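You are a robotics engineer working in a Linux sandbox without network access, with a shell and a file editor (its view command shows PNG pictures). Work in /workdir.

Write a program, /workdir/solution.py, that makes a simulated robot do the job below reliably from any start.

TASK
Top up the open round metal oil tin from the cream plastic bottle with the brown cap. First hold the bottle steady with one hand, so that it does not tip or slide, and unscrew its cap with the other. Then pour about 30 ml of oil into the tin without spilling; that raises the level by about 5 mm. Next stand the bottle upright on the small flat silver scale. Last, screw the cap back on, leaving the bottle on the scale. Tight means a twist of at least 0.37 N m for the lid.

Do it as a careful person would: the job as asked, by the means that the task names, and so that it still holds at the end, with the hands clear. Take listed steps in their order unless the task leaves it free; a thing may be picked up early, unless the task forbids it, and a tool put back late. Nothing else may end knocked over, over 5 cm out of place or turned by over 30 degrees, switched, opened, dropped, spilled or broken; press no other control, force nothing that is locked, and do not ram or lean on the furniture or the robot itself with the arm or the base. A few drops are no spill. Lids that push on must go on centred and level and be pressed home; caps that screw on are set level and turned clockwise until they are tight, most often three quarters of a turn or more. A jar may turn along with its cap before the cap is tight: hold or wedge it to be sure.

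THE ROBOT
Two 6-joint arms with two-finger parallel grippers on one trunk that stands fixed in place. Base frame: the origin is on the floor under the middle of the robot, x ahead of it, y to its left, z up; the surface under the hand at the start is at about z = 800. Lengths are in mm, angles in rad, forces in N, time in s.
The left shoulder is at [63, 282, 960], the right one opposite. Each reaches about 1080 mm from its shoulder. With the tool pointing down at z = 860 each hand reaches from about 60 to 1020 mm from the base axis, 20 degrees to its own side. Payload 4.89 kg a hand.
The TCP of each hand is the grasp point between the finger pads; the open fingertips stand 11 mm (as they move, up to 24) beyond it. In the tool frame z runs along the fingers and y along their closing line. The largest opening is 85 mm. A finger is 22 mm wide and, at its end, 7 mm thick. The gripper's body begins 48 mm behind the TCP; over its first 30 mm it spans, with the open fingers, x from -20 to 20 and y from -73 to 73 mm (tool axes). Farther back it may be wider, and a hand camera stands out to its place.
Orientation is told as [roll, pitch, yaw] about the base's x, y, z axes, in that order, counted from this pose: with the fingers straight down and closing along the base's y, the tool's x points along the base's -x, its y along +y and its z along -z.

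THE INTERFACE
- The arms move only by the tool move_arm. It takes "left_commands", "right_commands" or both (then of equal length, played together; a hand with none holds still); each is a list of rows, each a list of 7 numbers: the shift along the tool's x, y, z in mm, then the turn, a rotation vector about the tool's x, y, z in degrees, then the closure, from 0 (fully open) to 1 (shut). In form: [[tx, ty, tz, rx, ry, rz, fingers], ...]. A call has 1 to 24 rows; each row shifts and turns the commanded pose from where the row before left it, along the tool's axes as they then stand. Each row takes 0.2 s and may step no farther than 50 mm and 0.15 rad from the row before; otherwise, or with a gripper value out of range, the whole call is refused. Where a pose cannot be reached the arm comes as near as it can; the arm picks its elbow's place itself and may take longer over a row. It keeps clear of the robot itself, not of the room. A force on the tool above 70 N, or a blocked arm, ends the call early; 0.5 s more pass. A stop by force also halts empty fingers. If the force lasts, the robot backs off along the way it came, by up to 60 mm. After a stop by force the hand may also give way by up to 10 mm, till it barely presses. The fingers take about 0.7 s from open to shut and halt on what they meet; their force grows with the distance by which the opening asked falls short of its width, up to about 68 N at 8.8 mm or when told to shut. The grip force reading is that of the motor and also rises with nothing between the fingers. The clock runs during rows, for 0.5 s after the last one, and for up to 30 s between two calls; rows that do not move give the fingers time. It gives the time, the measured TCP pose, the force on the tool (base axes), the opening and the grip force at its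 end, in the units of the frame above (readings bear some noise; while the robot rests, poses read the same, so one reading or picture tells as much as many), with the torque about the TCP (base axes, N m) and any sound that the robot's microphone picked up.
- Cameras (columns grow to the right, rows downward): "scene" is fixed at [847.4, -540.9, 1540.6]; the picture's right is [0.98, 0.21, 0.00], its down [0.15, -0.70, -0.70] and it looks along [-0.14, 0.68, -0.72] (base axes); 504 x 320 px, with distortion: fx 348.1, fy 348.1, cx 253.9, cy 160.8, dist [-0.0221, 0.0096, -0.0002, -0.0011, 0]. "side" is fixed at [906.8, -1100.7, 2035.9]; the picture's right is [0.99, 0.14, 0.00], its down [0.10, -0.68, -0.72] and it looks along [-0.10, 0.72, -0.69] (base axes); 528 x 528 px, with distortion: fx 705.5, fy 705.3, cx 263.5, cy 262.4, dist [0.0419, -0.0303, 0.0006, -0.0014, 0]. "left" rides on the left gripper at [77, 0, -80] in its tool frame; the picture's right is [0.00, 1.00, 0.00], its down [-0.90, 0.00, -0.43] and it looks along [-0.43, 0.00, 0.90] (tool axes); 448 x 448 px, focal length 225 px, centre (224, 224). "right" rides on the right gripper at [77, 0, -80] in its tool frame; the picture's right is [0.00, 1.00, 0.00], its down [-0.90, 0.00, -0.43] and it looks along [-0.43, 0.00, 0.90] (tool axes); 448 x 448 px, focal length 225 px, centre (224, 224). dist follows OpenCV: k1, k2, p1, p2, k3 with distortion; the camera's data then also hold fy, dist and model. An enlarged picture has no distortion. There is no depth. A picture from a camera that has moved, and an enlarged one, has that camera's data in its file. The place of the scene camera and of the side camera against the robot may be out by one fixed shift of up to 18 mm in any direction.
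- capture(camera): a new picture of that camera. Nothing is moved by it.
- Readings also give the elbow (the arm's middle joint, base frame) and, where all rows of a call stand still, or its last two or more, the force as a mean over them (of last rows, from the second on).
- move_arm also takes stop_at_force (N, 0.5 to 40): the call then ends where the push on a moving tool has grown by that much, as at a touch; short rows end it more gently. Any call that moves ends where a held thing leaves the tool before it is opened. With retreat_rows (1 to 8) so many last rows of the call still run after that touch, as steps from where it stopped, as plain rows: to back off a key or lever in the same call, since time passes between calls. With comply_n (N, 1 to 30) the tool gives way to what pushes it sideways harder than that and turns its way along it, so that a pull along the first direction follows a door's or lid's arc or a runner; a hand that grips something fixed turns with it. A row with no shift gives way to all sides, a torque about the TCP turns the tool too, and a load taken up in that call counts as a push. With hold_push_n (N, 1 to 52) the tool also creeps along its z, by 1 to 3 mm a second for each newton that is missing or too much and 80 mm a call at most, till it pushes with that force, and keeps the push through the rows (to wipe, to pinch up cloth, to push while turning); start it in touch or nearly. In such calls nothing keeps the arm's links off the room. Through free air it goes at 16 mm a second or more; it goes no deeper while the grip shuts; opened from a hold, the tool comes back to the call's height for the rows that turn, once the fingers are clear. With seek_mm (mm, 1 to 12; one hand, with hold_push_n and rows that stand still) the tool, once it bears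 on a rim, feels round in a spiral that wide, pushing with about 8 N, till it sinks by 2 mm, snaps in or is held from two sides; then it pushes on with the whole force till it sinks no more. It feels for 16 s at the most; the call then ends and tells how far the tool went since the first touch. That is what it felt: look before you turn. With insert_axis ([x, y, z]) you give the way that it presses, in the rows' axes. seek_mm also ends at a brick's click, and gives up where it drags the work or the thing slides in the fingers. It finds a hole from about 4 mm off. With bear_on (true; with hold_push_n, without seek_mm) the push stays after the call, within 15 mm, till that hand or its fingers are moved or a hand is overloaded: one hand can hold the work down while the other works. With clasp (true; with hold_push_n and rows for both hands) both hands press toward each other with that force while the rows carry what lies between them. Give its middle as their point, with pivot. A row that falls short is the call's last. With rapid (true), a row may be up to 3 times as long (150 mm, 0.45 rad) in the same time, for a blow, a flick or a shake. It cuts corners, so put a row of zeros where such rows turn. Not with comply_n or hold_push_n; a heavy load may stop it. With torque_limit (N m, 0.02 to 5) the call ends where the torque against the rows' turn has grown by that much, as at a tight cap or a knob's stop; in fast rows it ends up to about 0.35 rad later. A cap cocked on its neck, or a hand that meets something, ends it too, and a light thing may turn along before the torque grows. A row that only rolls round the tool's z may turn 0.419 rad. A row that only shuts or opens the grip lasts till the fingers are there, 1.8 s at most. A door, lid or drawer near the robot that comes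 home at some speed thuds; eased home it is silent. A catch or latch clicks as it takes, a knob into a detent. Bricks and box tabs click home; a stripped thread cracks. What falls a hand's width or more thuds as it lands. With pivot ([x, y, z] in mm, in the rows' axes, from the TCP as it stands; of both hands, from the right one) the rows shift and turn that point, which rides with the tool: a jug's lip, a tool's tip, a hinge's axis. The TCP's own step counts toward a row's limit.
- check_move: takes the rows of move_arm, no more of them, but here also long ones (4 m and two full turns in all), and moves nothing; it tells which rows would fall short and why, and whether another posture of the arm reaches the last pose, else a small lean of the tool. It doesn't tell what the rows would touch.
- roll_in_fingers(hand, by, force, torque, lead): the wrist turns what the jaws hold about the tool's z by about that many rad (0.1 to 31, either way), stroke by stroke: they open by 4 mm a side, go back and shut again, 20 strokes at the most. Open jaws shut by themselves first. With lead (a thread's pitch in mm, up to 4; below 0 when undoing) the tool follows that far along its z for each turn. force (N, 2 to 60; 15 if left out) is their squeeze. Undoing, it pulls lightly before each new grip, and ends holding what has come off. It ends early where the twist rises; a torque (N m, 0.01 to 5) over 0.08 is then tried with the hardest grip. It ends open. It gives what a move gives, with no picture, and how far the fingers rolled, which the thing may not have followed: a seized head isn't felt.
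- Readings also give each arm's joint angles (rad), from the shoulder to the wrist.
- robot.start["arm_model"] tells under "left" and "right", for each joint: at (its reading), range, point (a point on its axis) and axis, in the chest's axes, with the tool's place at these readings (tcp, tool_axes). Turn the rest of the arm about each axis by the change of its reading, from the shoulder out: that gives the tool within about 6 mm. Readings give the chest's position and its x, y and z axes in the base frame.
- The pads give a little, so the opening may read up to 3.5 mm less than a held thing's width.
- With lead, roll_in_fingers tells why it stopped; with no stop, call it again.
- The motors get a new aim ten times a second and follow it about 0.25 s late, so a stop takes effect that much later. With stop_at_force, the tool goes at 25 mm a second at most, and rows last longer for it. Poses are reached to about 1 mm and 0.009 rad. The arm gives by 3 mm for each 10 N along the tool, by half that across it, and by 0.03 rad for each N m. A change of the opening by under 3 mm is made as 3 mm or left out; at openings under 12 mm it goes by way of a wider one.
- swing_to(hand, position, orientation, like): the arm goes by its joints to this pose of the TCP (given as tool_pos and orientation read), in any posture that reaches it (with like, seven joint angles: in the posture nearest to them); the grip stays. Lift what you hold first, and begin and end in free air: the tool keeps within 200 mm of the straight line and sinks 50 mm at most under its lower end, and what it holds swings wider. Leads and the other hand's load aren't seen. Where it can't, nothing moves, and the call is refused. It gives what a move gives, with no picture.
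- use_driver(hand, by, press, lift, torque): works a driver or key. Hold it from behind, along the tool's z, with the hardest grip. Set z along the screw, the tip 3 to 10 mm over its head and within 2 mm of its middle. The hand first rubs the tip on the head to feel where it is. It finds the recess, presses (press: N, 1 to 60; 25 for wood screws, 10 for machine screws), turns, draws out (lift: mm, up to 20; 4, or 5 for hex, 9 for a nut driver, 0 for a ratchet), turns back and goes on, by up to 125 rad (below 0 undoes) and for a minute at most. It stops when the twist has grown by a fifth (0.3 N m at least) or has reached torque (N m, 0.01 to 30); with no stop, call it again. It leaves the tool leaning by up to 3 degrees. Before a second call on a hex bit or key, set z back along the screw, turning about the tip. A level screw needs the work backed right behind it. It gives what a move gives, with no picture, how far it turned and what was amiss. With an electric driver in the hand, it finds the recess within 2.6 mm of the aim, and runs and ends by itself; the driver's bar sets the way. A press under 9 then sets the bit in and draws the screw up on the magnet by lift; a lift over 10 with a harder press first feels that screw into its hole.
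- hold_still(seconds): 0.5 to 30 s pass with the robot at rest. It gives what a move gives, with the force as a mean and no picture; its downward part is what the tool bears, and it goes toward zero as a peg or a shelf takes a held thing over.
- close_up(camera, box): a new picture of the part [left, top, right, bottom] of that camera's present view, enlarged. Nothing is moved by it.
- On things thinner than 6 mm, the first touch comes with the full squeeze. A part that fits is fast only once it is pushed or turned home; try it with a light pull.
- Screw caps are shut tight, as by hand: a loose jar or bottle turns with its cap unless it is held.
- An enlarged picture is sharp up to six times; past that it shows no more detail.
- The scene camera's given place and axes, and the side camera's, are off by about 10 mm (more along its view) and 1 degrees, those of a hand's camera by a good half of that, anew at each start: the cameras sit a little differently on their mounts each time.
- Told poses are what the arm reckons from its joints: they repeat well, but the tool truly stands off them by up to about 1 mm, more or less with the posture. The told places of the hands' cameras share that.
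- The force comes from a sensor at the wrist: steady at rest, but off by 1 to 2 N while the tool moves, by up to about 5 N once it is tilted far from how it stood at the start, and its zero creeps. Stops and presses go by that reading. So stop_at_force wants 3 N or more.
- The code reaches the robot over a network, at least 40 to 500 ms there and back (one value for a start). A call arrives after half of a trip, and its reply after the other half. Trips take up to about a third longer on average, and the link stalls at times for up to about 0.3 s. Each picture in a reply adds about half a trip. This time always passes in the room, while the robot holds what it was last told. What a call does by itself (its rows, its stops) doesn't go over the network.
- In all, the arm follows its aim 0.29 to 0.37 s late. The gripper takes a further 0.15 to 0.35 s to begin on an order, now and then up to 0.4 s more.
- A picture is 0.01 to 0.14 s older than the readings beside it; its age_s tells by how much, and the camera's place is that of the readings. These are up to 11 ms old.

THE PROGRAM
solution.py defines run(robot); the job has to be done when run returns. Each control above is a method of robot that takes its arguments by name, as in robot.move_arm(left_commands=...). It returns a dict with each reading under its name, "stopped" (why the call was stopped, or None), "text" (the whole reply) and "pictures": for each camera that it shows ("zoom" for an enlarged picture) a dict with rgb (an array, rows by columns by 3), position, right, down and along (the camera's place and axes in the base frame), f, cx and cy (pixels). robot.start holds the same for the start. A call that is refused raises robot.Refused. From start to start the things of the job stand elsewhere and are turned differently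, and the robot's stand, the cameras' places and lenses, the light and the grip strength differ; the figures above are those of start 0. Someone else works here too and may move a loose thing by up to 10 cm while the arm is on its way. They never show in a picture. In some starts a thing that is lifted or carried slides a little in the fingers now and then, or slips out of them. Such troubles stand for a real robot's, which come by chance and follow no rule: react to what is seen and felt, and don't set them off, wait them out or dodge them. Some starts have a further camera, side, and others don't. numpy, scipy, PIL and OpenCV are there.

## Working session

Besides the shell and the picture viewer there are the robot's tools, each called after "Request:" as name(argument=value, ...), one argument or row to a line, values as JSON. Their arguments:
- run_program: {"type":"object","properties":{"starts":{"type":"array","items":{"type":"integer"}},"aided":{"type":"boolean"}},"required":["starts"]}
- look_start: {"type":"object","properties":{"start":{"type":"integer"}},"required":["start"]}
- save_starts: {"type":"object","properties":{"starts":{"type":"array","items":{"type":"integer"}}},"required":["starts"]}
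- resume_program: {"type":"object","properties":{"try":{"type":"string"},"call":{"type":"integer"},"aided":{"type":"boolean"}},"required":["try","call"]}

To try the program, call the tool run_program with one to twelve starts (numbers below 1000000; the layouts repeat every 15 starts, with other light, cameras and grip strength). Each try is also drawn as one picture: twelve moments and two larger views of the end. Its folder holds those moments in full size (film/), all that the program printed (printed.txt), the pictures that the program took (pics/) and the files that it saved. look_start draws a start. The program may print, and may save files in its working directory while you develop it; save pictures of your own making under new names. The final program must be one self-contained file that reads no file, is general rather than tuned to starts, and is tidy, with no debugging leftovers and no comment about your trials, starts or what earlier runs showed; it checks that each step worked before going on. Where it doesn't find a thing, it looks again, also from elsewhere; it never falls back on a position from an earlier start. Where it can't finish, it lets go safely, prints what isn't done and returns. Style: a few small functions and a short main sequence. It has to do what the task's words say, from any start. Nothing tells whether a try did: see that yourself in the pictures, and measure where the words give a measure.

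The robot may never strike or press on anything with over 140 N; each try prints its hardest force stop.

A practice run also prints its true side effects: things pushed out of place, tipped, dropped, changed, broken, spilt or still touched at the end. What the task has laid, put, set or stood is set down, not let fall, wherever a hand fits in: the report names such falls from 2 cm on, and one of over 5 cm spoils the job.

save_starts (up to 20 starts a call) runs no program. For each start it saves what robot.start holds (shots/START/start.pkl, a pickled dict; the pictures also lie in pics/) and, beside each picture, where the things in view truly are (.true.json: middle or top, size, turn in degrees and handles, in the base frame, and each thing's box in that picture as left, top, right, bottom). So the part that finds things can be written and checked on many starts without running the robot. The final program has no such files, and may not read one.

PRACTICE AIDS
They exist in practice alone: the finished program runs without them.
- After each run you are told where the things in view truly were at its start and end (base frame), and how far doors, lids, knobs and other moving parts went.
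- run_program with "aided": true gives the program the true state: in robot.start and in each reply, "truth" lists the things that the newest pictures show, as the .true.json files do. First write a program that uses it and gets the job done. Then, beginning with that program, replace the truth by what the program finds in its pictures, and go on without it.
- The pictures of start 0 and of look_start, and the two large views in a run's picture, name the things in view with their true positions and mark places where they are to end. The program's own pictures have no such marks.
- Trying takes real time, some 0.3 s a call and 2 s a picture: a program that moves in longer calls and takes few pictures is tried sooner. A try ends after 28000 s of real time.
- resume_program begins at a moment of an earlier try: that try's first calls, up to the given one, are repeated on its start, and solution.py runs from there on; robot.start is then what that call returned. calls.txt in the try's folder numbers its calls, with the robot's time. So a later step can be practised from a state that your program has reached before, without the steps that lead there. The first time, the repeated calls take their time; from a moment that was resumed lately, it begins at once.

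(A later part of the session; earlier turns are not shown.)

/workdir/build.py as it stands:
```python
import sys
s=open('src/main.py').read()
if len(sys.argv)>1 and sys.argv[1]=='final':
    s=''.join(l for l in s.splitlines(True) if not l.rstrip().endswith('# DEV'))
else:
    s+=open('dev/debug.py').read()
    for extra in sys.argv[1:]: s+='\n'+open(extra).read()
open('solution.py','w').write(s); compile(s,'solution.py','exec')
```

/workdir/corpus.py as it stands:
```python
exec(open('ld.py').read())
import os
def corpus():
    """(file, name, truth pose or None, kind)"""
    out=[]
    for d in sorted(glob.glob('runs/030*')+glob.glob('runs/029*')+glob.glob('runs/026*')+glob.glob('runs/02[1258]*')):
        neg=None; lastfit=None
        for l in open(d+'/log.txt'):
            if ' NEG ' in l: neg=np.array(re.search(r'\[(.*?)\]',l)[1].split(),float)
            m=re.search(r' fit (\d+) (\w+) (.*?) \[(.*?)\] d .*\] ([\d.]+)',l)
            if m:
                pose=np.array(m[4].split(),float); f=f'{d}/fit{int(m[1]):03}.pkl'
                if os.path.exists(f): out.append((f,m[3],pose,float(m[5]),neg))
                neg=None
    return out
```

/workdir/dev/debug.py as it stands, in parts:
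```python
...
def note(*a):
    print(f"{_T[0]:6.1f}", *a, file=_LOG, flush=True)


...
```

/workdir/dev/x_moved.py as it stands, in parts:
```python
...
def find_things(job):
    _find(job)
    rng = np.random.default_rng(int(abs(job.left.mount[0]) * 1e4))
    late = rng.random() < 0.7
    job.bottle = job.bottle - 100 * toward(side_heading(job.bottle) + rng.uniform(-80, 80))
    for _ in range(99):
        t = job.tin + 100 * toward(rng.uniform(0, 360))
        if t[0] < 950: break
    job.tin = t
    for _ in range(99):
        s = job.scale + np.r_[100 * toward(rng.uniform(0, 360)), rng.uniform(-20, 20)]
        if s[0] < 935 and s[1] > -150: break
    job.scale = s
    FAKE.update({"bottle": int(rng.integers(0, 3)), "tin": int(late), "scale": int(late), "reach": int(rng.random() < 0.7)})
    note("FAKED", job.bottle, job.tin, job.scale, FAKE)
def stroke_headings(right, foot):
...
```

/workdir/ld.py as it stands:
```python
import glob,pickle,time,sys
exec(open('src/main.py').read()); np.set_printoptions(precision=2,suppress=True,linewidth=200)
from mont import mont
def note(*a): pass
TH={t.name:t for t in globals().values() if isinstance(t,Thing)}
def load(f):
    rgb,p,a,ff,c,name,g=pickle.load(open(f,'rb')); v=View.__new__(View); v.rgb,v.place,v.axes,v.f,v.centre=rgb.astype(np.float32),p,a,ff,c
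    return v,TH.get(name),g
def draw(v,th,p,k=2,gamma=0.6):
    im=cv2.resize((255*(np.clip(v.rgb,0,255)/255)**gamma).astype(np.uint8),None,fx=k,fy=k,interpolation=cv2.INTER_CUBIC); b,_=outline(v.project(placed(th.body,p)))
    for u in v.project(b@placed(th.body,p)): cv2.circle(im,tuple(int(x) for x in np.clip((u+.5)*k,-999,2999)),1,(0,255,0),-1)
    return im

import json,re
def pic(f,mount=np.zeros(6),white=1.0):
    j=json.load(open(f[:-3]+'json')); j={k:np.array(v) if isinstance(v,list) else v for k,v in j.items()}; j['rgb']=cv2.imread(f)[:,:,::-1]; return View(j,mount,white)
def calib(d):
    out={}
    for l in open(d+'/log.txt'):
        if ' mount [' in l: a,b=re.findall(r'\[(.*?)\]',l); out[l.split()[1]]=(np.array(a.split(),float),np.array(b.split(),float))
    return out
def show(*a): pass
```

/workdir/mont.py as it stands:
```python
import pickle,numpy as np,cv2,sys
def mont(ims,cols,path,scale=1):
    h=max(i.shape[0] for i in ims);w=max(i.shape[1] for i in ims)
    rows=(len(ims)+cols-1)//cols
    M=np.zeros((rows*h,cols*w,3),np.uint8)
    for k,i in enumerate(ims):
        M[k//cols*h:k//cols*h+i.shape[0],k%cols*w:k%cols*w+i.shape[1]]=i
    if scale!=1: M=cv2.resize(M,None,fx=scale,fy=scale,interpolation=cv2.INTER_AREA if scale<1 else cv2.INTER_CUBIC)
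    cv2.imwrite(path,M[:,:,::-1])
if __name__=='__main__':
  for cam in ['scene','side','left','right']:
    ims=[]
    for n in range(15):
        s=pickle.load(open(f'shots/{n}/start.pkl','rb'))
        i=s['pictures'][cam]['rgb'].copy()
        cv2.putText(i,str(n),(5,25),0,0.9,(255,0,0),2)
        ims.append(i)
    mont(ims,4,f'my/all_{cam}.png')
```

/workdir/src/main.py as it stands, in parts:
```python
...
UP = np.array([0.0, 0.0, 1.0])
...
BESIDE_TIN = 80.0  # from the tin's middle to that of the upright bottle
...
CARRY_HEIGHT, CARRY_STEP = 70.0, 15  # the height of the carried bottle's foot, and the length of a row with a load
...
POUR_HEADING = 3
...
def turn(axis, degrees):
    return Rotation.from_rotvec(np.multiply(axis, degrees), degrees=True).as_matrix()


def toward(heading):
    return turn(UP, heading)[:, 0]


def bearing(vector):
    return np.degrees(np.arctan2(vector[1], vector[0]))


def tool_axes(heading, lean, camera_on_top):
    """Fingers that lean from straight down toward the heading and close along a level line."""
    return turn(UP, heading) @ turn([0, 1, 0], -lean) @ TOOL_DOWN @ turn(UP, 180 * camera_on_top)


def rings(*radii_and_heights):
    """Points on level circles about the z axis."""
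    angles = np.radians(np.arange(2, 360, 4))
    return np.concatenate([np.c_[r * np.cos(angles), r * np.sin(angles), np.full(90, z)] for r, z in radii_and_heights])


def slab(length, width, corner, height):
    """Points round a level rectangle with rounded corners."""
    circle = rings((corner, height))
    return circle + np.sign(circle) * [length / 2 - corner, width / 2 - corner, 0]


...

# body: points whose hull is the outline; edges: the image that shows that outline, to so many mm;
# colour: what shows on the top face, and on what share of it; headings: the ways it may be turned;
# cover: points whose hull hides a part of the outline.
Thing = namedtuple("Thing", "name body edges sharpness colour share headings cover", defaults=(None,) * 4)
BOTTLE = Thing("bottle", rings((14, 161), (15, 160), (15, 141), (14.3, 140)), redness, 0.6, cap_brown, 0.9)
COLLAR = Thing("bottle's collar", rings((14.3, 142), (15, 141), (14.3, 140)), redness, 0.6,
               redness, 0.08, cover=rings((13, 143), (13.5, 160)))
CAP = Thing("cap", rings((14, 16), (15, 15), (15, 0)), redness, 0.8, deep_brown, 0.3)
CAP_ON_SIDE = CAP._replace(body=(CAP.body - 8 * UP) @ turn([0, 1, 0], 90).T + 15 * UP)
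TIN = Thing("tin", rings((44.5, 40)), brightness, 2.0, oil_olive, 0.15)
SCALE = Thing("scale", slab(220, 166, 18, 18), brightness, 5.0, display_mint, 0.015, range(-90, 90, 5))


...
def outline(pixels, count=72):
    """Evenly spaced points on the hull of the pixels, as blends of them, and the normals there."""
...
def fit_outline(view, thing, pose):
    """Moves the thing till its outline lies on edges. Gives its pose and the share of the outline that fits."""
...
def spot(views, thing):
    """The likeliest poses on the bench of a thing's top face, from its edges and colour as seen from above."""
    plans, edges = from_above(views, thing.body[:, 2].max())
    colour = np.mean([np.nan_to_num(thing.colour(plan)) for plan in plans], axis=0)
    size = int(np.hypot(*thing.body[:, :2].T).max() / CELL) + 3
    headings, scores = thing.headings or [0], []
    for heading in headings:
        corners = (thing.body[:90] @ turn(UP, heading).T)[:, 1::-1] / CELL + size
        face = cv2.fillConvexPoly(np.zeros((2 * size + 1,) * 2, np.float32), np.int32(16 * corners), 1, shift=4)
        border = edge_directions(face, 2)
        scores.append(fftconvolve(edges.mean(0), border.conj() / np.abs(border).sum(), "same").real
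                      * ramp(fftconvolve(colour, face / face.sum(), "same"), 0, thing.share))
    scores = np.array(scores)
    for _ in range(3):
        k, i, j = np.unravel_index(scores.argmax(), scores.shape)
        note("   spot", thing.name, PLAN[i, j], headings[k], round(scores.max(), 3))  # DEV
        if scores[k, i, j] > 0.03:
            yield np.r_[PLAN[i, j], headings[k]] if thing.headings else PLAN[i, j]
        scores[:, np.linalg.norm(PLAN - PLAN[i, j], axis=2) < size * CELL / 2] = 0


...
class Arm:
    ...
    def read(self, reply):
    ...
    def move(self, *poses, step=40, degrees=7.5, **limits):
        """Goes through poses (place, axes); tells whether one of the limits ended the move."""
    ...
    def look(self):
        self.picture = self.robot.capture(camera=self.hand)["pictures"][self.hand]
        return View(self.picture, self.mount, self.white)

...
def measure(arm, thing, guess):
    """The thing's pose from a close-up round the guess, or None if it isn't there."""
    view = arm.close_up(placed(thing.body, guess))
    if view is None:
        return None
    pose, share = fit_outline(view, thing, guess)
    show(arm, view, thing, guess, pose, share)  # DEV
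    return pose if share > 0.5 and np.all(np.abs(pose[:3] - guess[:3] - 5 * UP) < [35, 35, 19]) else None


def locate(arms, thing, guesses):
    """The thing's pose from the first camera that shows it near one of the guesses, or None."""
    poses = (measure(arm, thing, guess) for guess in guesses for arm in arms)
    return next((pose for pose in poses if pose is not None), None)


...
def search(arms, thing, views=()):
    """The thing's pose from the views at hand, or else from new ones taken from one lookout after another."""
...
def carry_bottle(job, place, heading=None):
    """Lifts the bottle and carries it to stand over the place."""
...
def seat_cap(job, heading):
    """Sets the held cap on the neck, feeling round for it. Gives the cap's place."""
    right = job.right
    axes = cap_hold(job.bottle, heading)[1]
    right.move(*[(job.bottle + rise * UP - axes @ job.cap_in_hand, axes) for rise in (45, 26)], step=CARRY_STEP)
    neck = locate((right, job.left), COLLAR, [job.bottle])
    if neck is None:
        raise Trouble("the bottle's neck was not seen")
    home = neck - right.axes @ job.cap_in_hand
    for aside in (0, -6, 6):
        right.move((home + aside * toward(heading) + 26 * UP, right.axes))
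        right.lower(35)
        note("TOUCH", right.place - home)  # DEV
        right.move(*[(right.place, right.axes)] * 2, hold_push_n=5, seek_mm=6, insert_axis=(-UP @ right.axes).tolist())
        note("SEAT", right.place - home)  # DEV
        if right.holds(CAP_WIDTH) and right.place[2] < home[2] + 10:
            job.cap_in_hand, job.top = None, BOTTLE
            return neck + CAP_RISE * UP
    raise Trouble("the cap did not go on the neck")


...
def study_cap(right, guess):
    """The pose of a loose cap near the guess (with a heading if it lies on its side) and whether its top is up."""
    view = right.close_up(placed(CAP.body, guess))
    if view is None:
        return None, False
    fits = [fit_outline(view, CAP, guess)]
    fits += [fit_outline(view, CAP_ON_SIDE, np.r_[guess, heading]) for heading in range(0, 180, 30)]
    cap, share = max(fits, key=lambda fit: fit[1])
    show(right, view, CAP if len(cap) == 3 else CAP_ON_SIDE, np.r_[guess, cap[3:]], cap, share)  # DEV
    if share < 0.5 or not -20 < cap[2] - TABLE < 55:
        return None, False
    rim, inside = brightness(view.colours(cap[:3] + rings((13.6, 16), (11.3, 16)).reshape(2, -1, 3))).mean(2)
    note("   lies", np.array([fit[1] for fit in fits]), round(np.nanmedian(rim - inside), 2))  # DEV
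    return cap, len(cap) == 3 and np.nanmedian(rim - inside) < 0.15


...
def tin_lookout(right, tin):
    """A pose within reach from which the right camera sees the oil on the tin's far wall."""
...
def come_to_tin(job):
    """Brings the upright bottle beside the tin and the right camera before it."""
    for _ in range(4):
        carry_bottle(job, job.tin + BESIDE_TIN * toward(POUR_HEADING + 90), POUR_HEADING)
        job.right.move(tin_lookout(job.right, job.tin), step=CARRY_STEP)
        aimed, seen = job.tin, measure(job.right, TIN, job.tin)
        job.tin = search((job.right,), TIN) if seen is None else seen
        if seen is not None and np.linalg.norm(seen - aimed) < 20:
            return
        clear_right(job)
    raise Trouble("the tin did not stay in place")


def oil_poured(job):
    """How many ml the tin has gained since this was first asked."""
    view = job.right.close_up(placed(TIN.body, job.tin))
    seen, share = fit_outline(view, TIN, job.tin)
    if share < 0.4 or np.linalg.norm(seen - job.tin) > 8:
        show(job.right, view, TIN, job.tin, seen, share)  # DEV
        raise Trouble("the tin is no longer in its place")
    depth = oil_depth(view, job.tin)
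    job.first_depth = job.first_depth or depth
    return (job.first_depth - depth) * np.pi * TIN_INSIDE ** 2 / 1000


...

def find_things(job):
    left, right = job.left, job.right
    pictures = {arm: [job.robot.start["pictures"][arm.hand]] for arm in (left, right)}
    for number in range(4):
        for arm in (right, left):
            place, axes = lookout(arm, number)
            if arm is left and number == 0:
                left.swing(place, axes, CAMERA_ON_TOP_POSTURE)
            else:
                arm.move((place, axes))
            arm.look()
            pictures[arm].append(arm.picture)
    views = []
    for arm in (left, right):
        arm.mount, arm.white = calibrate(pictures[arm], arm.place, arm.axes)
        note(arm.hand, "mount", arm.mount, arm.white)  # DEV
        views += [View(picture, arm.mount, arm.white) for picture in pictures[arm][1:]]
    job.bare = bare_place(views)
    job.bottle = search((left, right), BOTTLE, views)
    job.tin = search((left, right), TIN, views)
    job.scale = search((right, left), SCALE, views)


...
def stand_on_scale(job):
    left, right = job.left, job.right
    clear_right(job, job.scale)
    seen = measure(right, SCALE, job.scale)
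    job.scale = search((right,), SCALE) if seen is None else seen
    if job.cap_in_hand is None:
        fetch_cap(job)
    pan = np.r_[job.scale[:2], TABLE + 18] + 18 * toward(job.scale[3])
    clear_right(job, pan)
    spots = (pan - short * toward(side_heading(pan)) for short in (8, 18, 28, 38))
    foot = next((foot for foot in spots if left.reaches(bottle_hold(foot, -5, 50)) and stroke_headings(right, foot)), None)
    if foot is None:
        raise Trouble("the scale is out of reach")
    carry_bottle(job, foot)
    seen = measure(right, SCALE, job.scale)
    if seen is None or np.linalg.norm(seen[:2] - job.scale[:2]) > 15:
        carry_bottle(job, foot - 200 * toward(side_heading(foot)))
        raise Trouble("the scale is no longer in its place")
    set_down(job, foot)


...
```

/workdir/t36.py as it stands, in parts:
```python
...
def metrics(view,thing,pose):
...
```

```bash
cd /workdir && cat > t39.py <<'EOF'
import pickle,numpy as np
np.set_printoptions(precision=2,suppress=True,linewidth=200)
out=pickle.load(open('my/met2.pkl','rb'))
o=[o for o in out if o[1]=='left' and o[3]>0.5 and ('026_' in o[0] or '028_' in o[0])]
M=np.array([[x[3]]+x[4] for x in o]); print(len(M)); print(np.sort(M,0)[:8]); print([(x[0][5:],round(x[2])) for x in sorted(o,key=lambda x:x[4][3])[:8]])
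o=[o for o in out if o[1]=='left' and o[3]>0.5 and o[4][3]<0.6]; print([(x[0][5:],round(x[2]),round(x[4][3],2)) for x in o])
EOF
python t39.py; ls runs/026_start20/pics | grep -v json | tr '\n' ' '
```

```text
234
[[0.75 0.09 0.07 0.07 0.07 0.07 0.11]
 [0.77 0.09 0.09 0.07 0.07 0.07 0.12]
 [0.77 0.09 0.09 0.07 0.07 0.07 0.14]
 [0.8  0.11 0.09 0.07 0.07 0.07 0.14]
 [0.8  0.11 0.09 0.09 0.07 0.07 0.14]
 [0.8  0.11 0.09 0.09 0.07 0.07 0.14]
 [0.8  0.11 0.09 0.09 0.07 0.07 0.15]
 [0.8  0.11 0.09 0.09 0.09 0.07 0.15]]
[('026_start20/fit027.pkl', 83), ('026_start29/fit015.pkl', 55), ('026_start29/fit024.pkl', 83), ('026_start29/fit027.pkl', 86), ('026_start29/fit028.pkl', 87), ('026_start20/fit026.pkl', 82), ('026_start20/fit028.pkl', 84), ('026_start20/fit011.pkl', 1)]
[('022_start42/fit010.pkl', 1, np.float64(0.57)), ('022_start42/fit013.pkl', 45, np.float64(0.14)), ('022_start42/fit014.pkl', 50, np.float64(0.12)), ('022_start42/fit015.pkl', 55, np.float64(0.12)), ('022_start42/fit016.pkl', 60, np.float64(0.12)), ('022_start42/fit017.pkl', 65, np.float64(0.12)), ('022_start42/fit018.pkl', 69, np.float64(0.14)), ('022_start42/fit019.pkl', 73, np.float64(0.12)), ('022_start42/fit020.pkl', 76, np.float64(0.14)), ('022_start42/fit021.pkl', 78, np.float64(0.12)), ('022_start42/fit022.pkl', 80, np.float64(0.09)), ('022_start42/fit023.pkl', 82, np.float64(0.14)), ('022_start42/fit024.pkl', 83, np.float64(0.14)), ('022_start42/fit025.pkl', 84, np.float64(0.12)), ('022_start42/fit026.pkl', 85, np.float64(0.12)), ('022_start42/fit027.pkl', 86, np.float64(0.12)), ('022_start42/fit028.pkl', 87, np.float64(0.12)), ('022_start42/fit029.pkl', 88, np.float64(0.12)), ('022_start42/fit030.pkl', 89, np.float64(0.14)), ('022_start42/fit032.pkl', 1, np.float64(0.07)), ('022_start45/fit010.pkl',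 1, np.float64(0.43)), ('022_start45/fit013.pkl', 45, np.float64(0.14)), ('022_start45/fit014.pkl', 50, np.float64(0.14)), ('022_start45/fit015.pkl', 55, np.float64(0.09)), ('022_start45/fit016.pkl', 60, np.float64(0.11)), ('022_start45/fit017.pkl', 64, np.float64(0.14)), ('022_start45/fit018.pkl', 69, np.float64(0.16)), ('022_start45/fit019.pkl', 72, np.float64(0.16)), ('022_start45/fit020.pkl', 75, np.float64(0.11)), ('022_start45/fit021.pkl', 78, np.float64(0.14)), ('022_start45/fit022.pkl', 79, np.float64(0.19)), ('022_start45/fit023.pkl', 81, np.float64(0.16)), ('022_start45/fit024.pkl', 82, np.float64(0.18)), ('022_start45/fit025.pkl', 83, np.float64(0.18)), ('022_start45/fit026.pkl', 85, np.float64(0.18)), ('022_start45/fit027.pkl', 85, np.float64(0.18)), ('022_start45/fit029.pkl', 1, np.float64(0.5)), ('022_start48/fit010.pkl', 0, np.float64(0.23)), ('022_start48/fit012.pkl', 0, np.float64(0.27)), ('022_start48/fit013.pkl', 44, np.float64(0.36)), ('022_start48/fit015.pkl', 54, np.float64(0.36)), ('022_start48/fit016.pkl', 59, np.float64(0.36)), ('022_start48/fit017.pkl', 64, np.float64(0.59)), ('022_start48/fit018.pkl', 68, np.float64(0.41)), ('022_start48/fit019.pkl', 72, np.float64(0.27)), ('022_start48/fit020.pkl', 75, np.float64(0.5)), ('022_start48/fit022.pkl', 79, np.float64(0.18)), ('022_start48/fit023.pkl', 80, np.float64(0.25)), ('022_start48/fit024.pkl', 82, np.float64(0.41)), ('022_start48/fit025.pkl', 83, np.float64(0.39)), ('022_start48/fit026.pkl', 84, np.float64(0.45)), ('022_start48/fit027.pkl', 84, np.float64(0.27)), ('022_start48/fit028.pkl', 86, np.float64(0.27)), ('022_start48/fit030.pkl', 1, np.float64(0.18)), ('022_start49/fit012.pkl', 1, np.float64(0.58)), ('022_start49/fit013.pkl', 45, np.float64(0.05)), ('022_start49/fit014.pkl', 49, np.float64(0.07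)), ('022_start49/fit015.pkl', 54, np.float64(0.07)), ('022_start49/fit016.pkl', 59, np.float64(0.07)), ('022_start49/fit017.pkl', 64, np.float64(0.09)), ('022_start49/fit018.pkl', 69, np.float64(0.07)), ('022_start49/fit019.pkl', 72, np.float64(0.07)), ('022_start49/fit020.pkl', 75, np.float64(0.07)), ('022_start49/fit021.pkl', 77, np.float64(0.07)), ('022_start49/fit022.pkl', 79, np.float64(0.09)), ('022_start49/fit023.pkl', 81, np.float64(0.07)), ('022_start49/fit024.pkl', 82, np.float64(0.07)), ('022_start49/fit025.pkl', 83, np.float64(0.05)), ('022_start49/fit026.pkl', 84, np.float64(0.05)), ('022_start49/fit027.pkl', 85, np.float64(0.05)), ('022_start49/fit028.pkl', 86, np.float64(0.07)), ('022_start49/fit030.pkl', 1, np.float64(0.26)), ('025_start42/fit002.pkl', 1, np.float64(0.05)), ('025_start42/fit011.pkl', 1, np.float64(0.59)), ('026_start20/fit011.pkl', 1, np.float64(0.09)), ('026_start20/fit014.pkl', 43, np.float64(0.09)), ('026_start20/fit015.pkl', 48, np.float64(0.09)), ('026_start20/fit016.pkl', 53, np.float64(0.09)), ('026_start20/fit017.pkl', 59, np.float64(0.12)), ('026_start20/fit018.pkl', 63, np.float64(0.09)), ('026_start20/fit019.pkl', 67, np.float64(0.09)), ('026_start20/fit020.pkl', 71, np.float64(0.09)), ('026_start20/fit021.pkl', 74, np.float64(0.09)), ('026_start20/fit022.pkl', 76, np.float64(0.11)), ('026_start20/fit023.pkl', 78, np.float64(0.09)), ('026_start20/fit024.pkl', 80, np.float64(0.09)), ('026_start20/fit025.pkl', 81, np.float64(0.09)), ('026_start20/fit026.pkl', 82, np.float64(0.07)), ('026_start20/fit027.pkl', 83, np.float64(0.07)), ('026_start20/fit028.pkl', 84, np.float64(0.07)), ('026_start20/fit029.pkl', 85, np.float64(0.09)), ('026_start20/fit030.pkl', 86, np.float64(0.09)), ('026_start20/fit032.pkl', 1, np.float64(0.23)), ('026_start24/fit012.pkl',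 0, np.float64(0.3)), ('026_start24/fit017.pkl', 64, np.float64(0.3)), ('026_start24/fit021.pkl', 77, np.float64(0.58)), ('026_start24/fit027.pkl', 85, np.float64(0.49)), ('026_start24/fit028.pkl', 86, np.float64(0.53)), ('026_start24/fit030.pkl', 1, np.float64(0.21)), ('026_start25/fit010.pkl', 0, np.float64(0.3)), ('026_start25/fit012.pkl', 1, np.float64(0.3)), ('026_start25/fit014.pkl', 49, np.float64(0.2)), ('026_start25/fit015.pkl', 54, np.float64(0.2)), ('026_start25/fit016.pkl', 59, np.float64(0.25)), ('026_start25/fit017.pkl', 64, np.float64(0.2)), ('026_start25/fit018.pkl', 68, np.float64(0.2)), ('026_start25/fit019.pkl', 72, np.float64(0.18)), ('026_start25/fit020.pkl', 75, np.float64(0.18)), ('026_start25/fit021.pkl', 77, np.float64(0.2)), ('026_start25/fit022.pkl', 79, np.float64(0.11)), ('026_start25/fit023.pkl', 81, np.float64(0.18)), ('026_start25/fit024.pkl', 82, np.float64(0.2)), ('026_start25/fit025.pkl', 83, np.float64(0.2)), ('026_start25/fit026.pkl', 84, np.float64(0.2)), ('026_start25/fit027.pkl', 85, np.float64(0.2)), ('026_start25/fit028.pkl', 86, np.float64(0.18)), ('026_start25/fit029.pkl', 87, np.float64(0.18)), ('026_start25/fit030.pkl', 88, np.float64(0.18)), ('026_start25/fit032.pkl', 1, np.float64(0.3)), ('026_start26/fit010.pkl', 1, np.float64(0.59)), ('026_start26/fit013.pkl', 45, np.float64(0.34)), ('026_start26/fit014.pkl', 50, np.float64(0.25)), ('026_start26/fit016.pkl', 0, np.float64(0.27)), ('026_start27/fit010.pkl', 1, np.float64(0.23)), ('026_start27/fit014.pkl', 49, np.float64(0.33)), ('026_start27/fit015.pkl', 54, np.float64(0.28)), ('026_start27/fit016.pkl', 59, np.float64(0.26)), ('026_start27/fit017.pkl', 64, np.float64(0.26)), ('026_start27/fit018.pkl', 68, np.float64(0.28)), ('026_start27/fit019.pkl', 72, np.float64(0.47)),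 ('026_start27/fit020.pkl', 75, np.float64(0.35)), ('026_start27/fit021.pkl', 77, np.float64(0.37)), ('026_start27/fit022.pkl', 79, np.float64(0.35)), ('026_start27/fit023.pkl', 80, np.float64(0.3)), ('026_start27/fit024.pkl', 82, np.float64(0.23)), ('026_start27/fit025.pkl', 82, np.float64(0.42)), ('026_start27/fit026.pkl', 84, np.float64(0.26)), ('026_start27/fit027.pkl', 84, np.float64(0.37)), ('026_start27/fit028.pkl', 86, np.float64(0.35)), ('026_start27/fit029.pkl', 86, np.float64(0.26)), ('026_start27/fit030.pkl', 88, np.float64(0.28)), ('026_start27/fit031.pkl', 88, np.float64(0.3)), ('026_start27/fit033.pkl', 0, np.float64(0.3)), ('026_start28/fit013.pkl', 44, np.float64(0.39)), ('026_start28/fit014.pkl', 49, np.float64(0.25)), ('026_start28/fit015.pkl', 54, np.float64(0.5)), ('026_start28/fit016.pkl', 59, np.float64(0.43)), ('026_start28/fit019.pkl', 72, np.float64(0.34)), ('026_start28/fit020.pkl', 75, np.float64(0.41)), ('026_start28/fit021.pkl', 77, np.float64(0.45)), ('026_start28/fit022.pkl', 79, np.float64(0.55)), ('026_start28/fit023.pkl', 81, np.float64(0.36)), ('026_start28/fit024.pkl', 82, np.float64(0.32)), ('026_start28/fit025.pkl', 83, np.float64(0.34)), ('026_start28/fit026.pkl', 84, np.float64(0.41)), ('026_start28/fit027.pkl', 85, np.float64(0.52)), ('026_start28/fit028.pkl', 86, np.float64(0.2)), ('026_start28/fit030.pkl', 1, np.float64(0.25)), ('026_start29/fit010.pkl', 1, np.float64(0.27)), ('026_start29/fit013.pkl', 45, np.float64(0.09)), ('026_start29/fit014.pkl', 50, np.float64(0.09)), ('026_start29/fit015.pkl', 55, np.float64(0.07)), ('026_start29/fit016.pkl', 59, np.float64(0.09)), ('026_start29/fit017.pkl', 65, np.float64(0.09)), ('026_start29/fit018.pkl', 69, np.float64(0.09)), ('026_start29/fit019.pkl', 72, np.float64(0.09)), ('026_start29/fit020.pkl',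 76, np.float64(0.09)), ('026_start29/fit021.pkl', 78, np.float64(0.09)), ('026_start29/fit022.pkl', 80, np.float64(0.09)), ('026_start29/fit023.pkl', 82, np.float64(0.11)), ('026_start29/fit024.pkl', 83, np.float64(0.07)), ('026_start29/fit025.pkl', 84, np.float64(0.09)), ('026_start29/fit026.pkl', 85, np.float64(0.11)), ('026_start29/fit027.pkl', 86, np.float64(0.07)), ('026_start29/fit028.pkl', 87, np.float64(0.07)), ('026_start29/fit030.pkl', 1, np.float64(0.49)), ('026_start35/fit010.pkl', 0, np.float64(0.39)), ('026_start35/fit012.pkl', 0, np.float64(0.26)), ('026_start35/fit013.pkl', 44, np.float64(0.5)), ('026_start35/fit025.pkl', 83, np.float64(0.58)), ('026_start35/fit027.pkl', 85, np.float64(0.53)), ('026_start35/fit030.pkl', 0, np.float64(0.51)), ('026_start51/fit010.pkl', 0, np.float64(0.18)), ('026_start51/fit012.pkl', 0, np.float64(0.32)), ('026_start51/fit013.pkl', 44, np.float64(0.3)), ('026_start51/fit014.pkl', 49, np.float64(0.57)), ('026_start51/fit016.pkl', 59, np.float64(0.5)), ('026_start51/fit018.pkl', 68, np.float64(0.48)), ('026_start51/fit019.pkl', 72, np.float64(0.57)), ('026_start51/fit021.pkl', 77, np.float64(0.48)), ('026_start51/fit026.pkl', 84, np.float64(0.39)), ('026_start51/fit029.pkl', 0, np.float64(0.39)), ('026_start52/fit010.pkl', 0, np.float64(0.35)), ('026_start52/fit012.pkl', 0, np.float64(0.57)), ('026_start52/fit013.pkl', 45, np.float64(0.19)), ('026_start52/fit014.pkl', 50, np.float64(0.26)), ('026_start52/fit015.pkl', 54, np.float64(0.23)), ('026_start52/fit016.pkl', 60, np.float64(0.19)), ('026_start52/fit017.pkl', 64, np.float64(0.19)), ('026_start52/fit018.pkl', 69, np.float64(0.16)), ('026_start52/fit019.pkl', 73, np.float64(0.19)), ('026_start52/fit020.pkl', 75, np.float64(0.23)), ('026_start52/fit021.pkl', 78, np.float64(0.12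)), ('026_start52/fit022.pkl', 79, np.float64(0.16)), ('026_start52/fit023.pkl', 81, np.float64(0.16)), ('026_start52/fit024.pkl', 82, np.float64(0.23)), ('026_start52/fit025.pkl', 83, np.float64(0.19)), ('026_start52/fit026.pkl', 84, np.float64(0.16)), ('026_start53/fit010.pkl', 1, np.float64(0.45)), ('026_start53/fit012.pkl', 1, np.float64(0.18)), ('026_start53/fit013.pkl', 44, np.float64(0.14)), ('026_start53/fit014.pkl', 49, np.float64(0.14)), ('026_start53/fit015.pkl', 53, np.float64(0.16)), ('026_start53/fit016.pkl', 58, np.float64(0.12)), ('026_start53/fit017.pkl', 64, np.float64(0.12)), ('026_start53/fit018.pkl', 67, np.float64(0.14)), ('026_start53/fit019.pkl', 71, np.float64(0.12)), ('026_start53/fit020.pkl', 74, np.float64(0.19)), ('026_start53/fit021.pkl', 76, np.float64(0.14)), ('026_start53/fit022.pkl', 79, np.float64(0.14)), ('026_start53/fit023.pkl', 80, np.float64(0.16)), ('026_start53/fit024.pkl', 81, np.float64(0.16)), ('026_start53/fit025.pkl', 83, np.float64(0.14)), ('026_start53/fit026.pkl', 83, np.float64(0.16)), ('026_start53/fit027.pkl', 85, np.float64(0.21)), ('026_start53/fit028.pkl', 85, np.float64(0.11)), ('026_start53/fit029.pkl', 86, np.float64(0.16)), ('026_start53/fit031.pkl', 1, np.float64(0.27)), ('026_start54/fit015.pkl', 0, np.float64(0.27)), ('026_start54/fit017.pkl', 0, np.float64(0.36)), ('026_start54/fit018.pkl', 44, np.float64(0.41)), ('026_start54/fit019.pkl', 49, np.float64(0.27)), ('026_start54/fit020.pkl', 54, np.float64(0.48)), ('026_start54/fit021.pkl', 59, np.float64(0.3)), ('026_start54/fit022.pkl', 64, np.float64(0.3)), ('026_start54/fit023.pkl', 68, np.float64(0.27)), ('026_start54/fit024.pkl', 71, np.float64(0.39)), ('026_start54/fit025.pkl', 75, np.float64(0.3)), ('026_start54/fit026.pkl', 77, np.float64(0.3)), ('026_start54/fit027.pkl',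 79, np.float64(0.3)), ('026_start54/fit028.pkl', 80, np.float64(0.39)), ('026_start54/fit029.pkl', 82, np.float64(0.23)), ('026_start54/fit030.pkl', 83, np.float64(0.2)), ('026_start54/fit031.pkl', 84, np.float64(0.3)), ('026_start54/fit032.pkl', 85, np.float64(0.32)), ('026_start54/fit034.pkl', 0, np.float64(0.28))]
000_left.png 000_right.png 000_scene.png 000_side.png 002_right.png 005_left.png 007_right.png 010_left.png 012_right.png 014_left.png 015_zoom.png 016_zoom.png 018_zoom.png 019_zoom.png 022_left.png 023_zoom.png 026_left.png 027_zoom.png 029_left.png 030_zoom.png 032_left.png 033_zoom.png 038_left.png 039_zoom.png 045_right.png 046_zoom.png 097_right.png 098_zoom.png 101_zoom.png 105_left.png 106_zoom.png 111_right.png 112_zoom.png 113_zoom.png 114_zoom.png 115_zoom.png 116_left.png 117_zoom.png 119_zoom.png 120_left.png 121_zoom.png 123_zoom.png 124_left.png 126_zoom.png 128_zoom.png 129_left.png 130_zoom.png 132_zoom.png 133_left.png 134_zoom.png 136_zoom.png 137_left.png 138_zoom.png 141_zoom.png 142_left.png 143_zoom.png 145_zoom.png 146_left.png 147_zoom.png 149_zoom.png 150_left.png 151_zoom.png 153_zoom.png 154_left.png 155_zoom.png 158_zoom.png 159_left.png 160_zoom.png 162_zoom.png 163_left.png 164_zoom.png 166_zoom.png 167_left.png 168_zoom.png 170_zoom.png 171_left.png 172_zoom.png 174_zoom.png 175_left.png 177_zoom.png 179_zoom.png 180_left.png 181_zoom.png 183_zoom.png 184_left.png 185_zoom.png 187_zoom.png 188_left.png 189_zoom.png 191_zoom.png 192_zoom.png 195_zoom.png 197_zoom.png 199_zoom.png 201_zoom.png 203_zoom.png 205_zoom.png 207_zoom.png 210_zoom.png 212_zoom.png 214_zoom.png 216_zoom.png 218_zoom.png 222_zoom.png 227_right.png 228_zoom.png 236_left.png 237_zoom.png 240_right.png 241_zoom.png 247_left.png 248_zoom.png 254_right.png 255_zoom.png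 305_left.png 306_zoom.png 
```

```bash
cd /workdir && cat > t40.py <<'EOF'
exec(open('corpus.py').read())
exec('def metrics'+open('t36.py').read().split('def metrics')[1].split('R=[]')[0])
C=corpus()
CAM=np.c_[[0,1,0],[-.9,0,-.43],[-.43,0,.9]]; CAM=CAM/np.linalg.norm(CAM,axis=0)
out=[]
for n,(f,name,pose,share,neg) in enumerate(C):
    if name!="bottle's collar" or neg is not None or '029_' in f or share<=0.5: continue
    d=f.rsplit('/',1)[0]; k=int(f[-7:-4])
    hand=[l for l in open(d+'/log.txt') if f' fit {k} ' in l][0].split()[3]
    if hand!='left' or n%2: continue
    v,th,g=load(f)
    ax=v.axes@CAM.T; rolled=ax@tool_axes(bearing(ax[:,2]),80,True).T
    ang=np.degrees(np.arccos(np.clip(rolled[2,2],-1,1)))
    if ang>5: th=COLLAR._replace(body=COLLAR.body@rolled.T,cover=COLLAR.cover@rolled.T)
    p,s=fit_outline(v,th,pose)
    out.append((f,hand,ang,s,metrics(v,th,p)))
M=np.array([[o[3]]+o[4] for o in out]); print(len(M)); print(np.sort(M,0)[:6],np.percentile(M,10,axis=0)); print([(x[0][5:],round(x[2])) for x in sorted(out,key=lambda x:x[4][3])[:4]])
EOF
python t40.py
```

```text
178
[[0.77 0.77 0.77 0.77 0.77 0.77 0.15]
 [0.8  0.8  0.8  0.8  0.8  0.8  0.16]
 [0.8  0.8  0.8  0.8  0.8  0.8  0.16]
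 [0.8  0.8  0.8  0.8  0.8  0.8  0.16]
 [0.8  0.8  0.8  0.8  0.8  0.8  0.16]
 [0.81 0.81 0.81 0.81 0.81 0.81 0.16]] [0.84 0.84 0.84 0.84 0.84 0.84 0.16]
[('026_start54/fit021.pkl', 59), ('021_start49/fit011.pkl', 1), ('022_start42/fit010.pkl', 1), ('022_start45/fit010.pkl', 1)]
```

```bash
cd /workdir && sed -i 's/    return pose, np.mean((np.abs(misses(0)) < reach \/ 3) \& (weights > 0.15))/    return pose, np.mean((np.abs(misses(0)) < reach \/ 3) \& (strength > 0.1))/' src/main.py && grep -n "strength > 0.1" src/main.py && cat > t41.py <<'EOF'
exec(open('ld.py').read())
rows=[]
for d in sorted(glob.glob('runs/026*')+glob.glob('runs/022*')):
    mount,white=calib(d)['right']
    fits=[]
    for l in open(d+'/log.txt'):
        m=re.search(r' fit (\d+) right (tin|scale) \[(.*?)\] d .*\] ([\d.]+)',l)
        if m and float(l.split()[0])>30: fits.append((int(m[1]),m[2],np.array(m[3].split(),float),float(m[4])))
    wides=[pic(f,mount,white) for f in sorted(glob.glob(d+'/pics/*_right.png'))]
    res=[]
    for k,name,pose,share in fits:
        v,th,g=load(f'{d}/fit{k:03}.pkl')
        w=min(wides,key=lambda w:np.linalg.norm(w.place-v.place))
        sp=list(spot([w],th))
        res.append(f"{name[0]} {[int(np.linalg.norm(s[:2]-pose[:2])) for s in sp]} {fit_outline(v,th,g)[1]:.2f}")
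    print(d[5:],' | '.join(res))
EOF
python t41.py
```

```text
200:    return pose, np.mean((np.abs(misses(0)) < reach / 3) & (strength > 0.1))
022_start42 t [1, 43, 41] 0.97 | s [2, 82, 126] 1.00 | s [2, 71, 71] 0.86
022_start45 t [4, 42, 46] 0.92 | s [7, 83, 64] 0.94 | s [8, 82, 133] 0.85
022_start48 t [1, 44, 25] 0.88 | s [2, 83, 128] 1.00 | s [2, 89, 129] 0.88
022_start49 t [3, 35, 42] 0.93 | s [2, 83, 129] 0.99 | s [2, 87, 135] 0.83
026_start20 t [2, 41, 26] 0.96 | s [4, 84, 71] 0.99 | s [4, 90, 73] 0.86
026_start24 t [2, 43, 24] 0.99 | s [3, 82, 96] 1.00 | s [1, 82, 135] 0.88
026_start25 t [0, 39, 40] 0.75 | s [4, 72, 113] 1.00 | s [3, 87, 131] 0.89
026_start26 t [2, 40, 51] 0.94 | s [3, 83, 127] 0.97 | s [3, 82, 129] 0.85
026_start27 t [1, 42, 54] 0.97 | s [3, 75, 130] 0.99 | s [3, 72, 68] 0.88
026_start28 t [2, 38, 46] 0.86 | s [2, 81, 72] 0.99 | s [6, 69, 138] 0.82
026_start29 t [3, 41, 28] 0.94 | s [2, 86, 112] 0.97 | s [2, 86, 69] 0.83
026_start35 t [4, 38, 27] 0.94 | s [3, 82, 70] 0.97 | s [3, 90, 72] 0.88
026_start51 t [3, 44, 26] 0.92 | s [3, 82, 71] 0.99 | s [3, 90, 133] 0.88
026_start52 t [1, 42, 55] 0.96 | s [2, 81, 70] 1.00 | s [3, 72, 130] 0.85
026_start53 t [3, 42, 40] 0.93 | s [2, 83, 128] 0.97 | s [3, 87, 134] 0.85
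026_start54 t [4, 45, 24] 0.97 | s [3, 83, 70] 0.97 | s [3, 87, 135] 0.83
```

```bash
cd /workdir && cat > t42.py <<'EOF'
exec(open('ld.py').read())
import os
for d in sorted(glob.glob('runs/026*')+glob.glob('runs/022*')+glob.glob('runs/021*')):
    mount,white=calib(d)['right']
    fits=[]
    for l in open(d+'/log.txt'):
        m=re.search(r' fit (\d+) right (tin) \[(.*?)\] d .*\] ([\d.]+)',l)
        if m and float(l.split()[0])>30: fits.append((int(m[1]),m[2],np.array(m[3].split(),float),float(m[4])))
    if not fits: continue
    k,name,pose,share=fits[-1]; v,th,g=load(f'{d}/fit{k:03}.pkl')
    S=[]
    for f in sorted(glob.glob(d+'/pics/*_zoom.json'))[::4]:
        j=json.load(open(f))
        if np.linalg.norm(np.array(j['position'])-v.place)<25 and abs(j['f']/v.f-1)<0.15:
            p,s=fit_outline(pic(f[:-4]+'png',mount,white),TIN,pose); S.append((s,np.linalg.norm(p-pose)))
    S=np.array(S); print(d[5:],len(S),S.min(0)[0].round(2),S.max(0).round(2),end=' ; ')
EOF
python t42.py
```

```text
021_start101 11 0.96 [0.99 0.19] ; 021_start123454 11 0.88 [0.96 0.88] ; 021_start246815 10 0.83 [0.96 2.49] ; 021_start41 11 0.88 [0.92 0.43] ; 021_start42 13 0.88 [0.96 1.68] ; 021_start43 12 0.81 [0.92 1.11] ; 021_start44 10 0.83 [0.93 0.62] ; 021_start45 11 0.76 [0.94 1.48] ; 021_start46 12 0.82 [0.94 1.81] ; 021_start47 10 0.9 [0.99 2.15] ; 021_start48 11 0.78 [0.92 0.91] ; 021_start49 12 0.93 [1.  0.6] ; 022_start42 5 0.93 [0.99 1.34] ; 022_start45 5 0.81 [0.92 1.61] ; 022_start48 5 0.83 [0.88 0.82] ; 022_start49 4 0.93 [0.96 0.36] ; 026_start20 13 0.79 [0.96 2.57] ; 026_start24 5 0.92 [0.99 2.08] ; 026_start25 4 0.75 [0.85 3.59] ; 026_start26 24 0.94 [0.99 0.81] ; 026_start27 5 0.96 [0.97 1.72] ; 026_start28 4 0.86 [0.93 1.69] ; 026_start29 5 0.82 [0.94 2.2 ] ; 026_start35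 4 0.88 [0.94 2.43] ; 026_start51 5 0.85 [0.93 2.78] ; 026_start52 4 0.89 [0.96 1.82] ; 026_start53 5 0.86 [0.93 3.16] ; 026_start54 13 0.83 [0.99 3.27] ; 
```

```bash
cd /workdir && python - <<'EOF'
s=open('src/main.py').read()
def rep(a,b):
    global s
    assert s.count(a)==1,(s.count(a),a); s=s.replace(a,b)
rep('''# body: points whose hull is the outline; edges: the image that shows that outline, to so many mm;
# colour: what shows on the top face, and on what share of it; headings: the ways it may be turned;
# cover: points whose hull hides a part of the outline.
Thing = namedtuple("Thing", "name body edges sharpness colour share headings cover", defaults=(None,) * 4)
BOTTLE = Thing("bottle", rings((14, 161), (15, 160), (15, 141), (14.3, 140)), redness, 0.6, cap_brown, 0.9)
COLLAR = Thing("bottle's collar", rings((14.3, 142), (15, 141), (14.3, 140)), redness, 0.6,
               redness, 0.08, cover=rings((13, 143), (13.5, 160)))
CAP = Thing("cap", rings((14, 16), (15, 15), (15, 0)), redness, 0.8, deep_brown, 0.3)
CAP_ON_SIDE = CAP._replace(body=(CAP.body - 8 * UP) @ turn([0, 1, 0], 90).T + 15 * UP)
TIN = Thing("tin", rings((44.5, 40)), brightness, 2.0, oil_olive, 0.15)
SCALE = Thing("scale", slab(220, 166, 18, 18), brightness, 5.0, display_mint, 0.015, range(-90, 90, 5))
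''','''# body: points whose hull is the outline; edges: the image that shows that outline; sharpness: to how many mm;
# fit: the share of the outline that has to show; colour: what shows on the top face; patch: on what share of it;
# headings: the ways it may be turned; cover: points whose hull hides a part of the outline.
Thing = namedtuple("Thing", "name body edges sharpness fit colour patch headings cover", defaults=(None, None))
BOTTLE = Thing("bottle", rings((14, 161), (15, 160), (15, 141), (14.3, 140)), redness, 0.6, 0.5, cap_brown, 0.9)
COLLAR = Thing("bottle's collar", rings((14.3, 142), (15, 141), (14.3, 140)), redness, 0.6, 0.5, redness, 0.08,
               cover=rings((13, 143), (13.5, 160)))
CAP = Thing("cap", rings((14, 16), (15, 15), (15, 0)), redness, 0.8, 0.5, deep_brown, 0.3)
CAP_ON_SIDE = CAP._replace(body=(CAP.body - 8 * UP) @ turn([0, 1, 0], 90).T + 15 * UP)
TIN = Thing("tin", rings((44.5, 40)), brightness, 2.0, 0.62, oil_olive, 0.15)
SCALE = Thing("scale", slab(220, 166, 18, 18), brightness, 5.0, 0.68, display_mint, 0.015, range(-90, 90, 5))
''')
rep('0, thing.share))','0, thing.patch))')
rep('return pose if share > 0.5 and','return pose if share > thing.fit and')
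rep('if share < 0.5 or not -20','if share < CAP.fit or not -20')
rep('''    for _ in range(4):
        carry_bottle(job, job.tin + BESIDE_TIN * toward(POUR_HEADING + 90), POUR_HEADING)
        job.right.move(tin_lookout(job.right, job.tin), step=CARRY_STEP)
        aimed, seen = job.tin, measure(job.right, TIN, job.tin)
        job.tin = search((job.right,), TIN) if seen is None else seen
        if seen is not None and np.linalg.norm(seen - aimed) < 20:
            return
''','''    right = job.right
    for _ in range(4):
        carry_bottle(job, job.tin + BESIDE_TIN * toward(POUR_HEADING + 90), POUR_HEADING)
        right.move(tin_lookout(right, job.tin), step=CARRY_STEP)
        job.tin = search((right,), TIN)
        if np.linalg.norm(tin_lookout(right, job.tin)[0] - right.place) < 20:
            return
''')
rep('if share < 0.4 or np.linalg','if share < 0.5 or np.linalg')
rep('''    seen = measure(right, SCALE, job.scale)
    job.scale = search((right,), SCALE) if seen is None else seen
    if job.cap_in_hand''','''    job.scale = search((right,), SCALE)
    if job.cap_in_hand''')
rep('''    seen = measure(right, SCALE, job.scale)
    if seen is None or np.linalg.norm(seen[:2]''','''    seen = locate((right,), SCALE, spot([right.look()], SCALE))
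    if seen is None or np.linalg.norm(seen[:2]''')
open('src/main.py','w').write(s)
x=open('dev/x_moved.py').read()
x=x.replace('''def find_things(job):''','''_search = search
STALE = {}
def search(arms, thing, views=()):
    if thing.name in STALE:
        note("   faked", thing.name); arms[0].look(); return STALE.pop(thing.name)
    return _search(arms, thing, views)
def find_things(job):''').replace('"tin": int(late), "scale": int(late), ','').replace('    note("FAKED"','    if late: STALE.update(tin=job.tin, scale=job.scale)\n    note("FAKED"')
open('dev/x_moved.py','w').write(x)
EOF
python build.py dev/x_moved.py; cat dev/x_moved.py | head -20
```

```text
_measure, _find, _strokes = measure, find_things, stroke_headings
FAKE = {}
def measure(arm, thing, guess):
    if FAKE.get(thing.name, 0) > 0:
        FAKE[thing.name] -= 1; note("   faked", thing.name); arm.look(); return guess
    return _measure(arm, thing, guess)
_search = search
STALE = {}
def search(arms, thing, views=()):
    if thing.name in STALE:
        note("   faked", thing.name); arms[0].look(); return STALE.pop(thing.name)
    return _search(arms, thing, views)
def find_things(job):
    _find(job)
    rng = np.random.default_rng(int(abs(job.left.mount[0]) * 1e4))
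    late = rng.random() < 0.7
    job.bottle = job.bottle - 100 * toward(side_heading(job.bottle) + rng.uniform(-80, 80))
    for _ in range(99):
        t = job.tin + 100 * toward(rng.uniform(0, 360))
        if t[0] < 950: break
```

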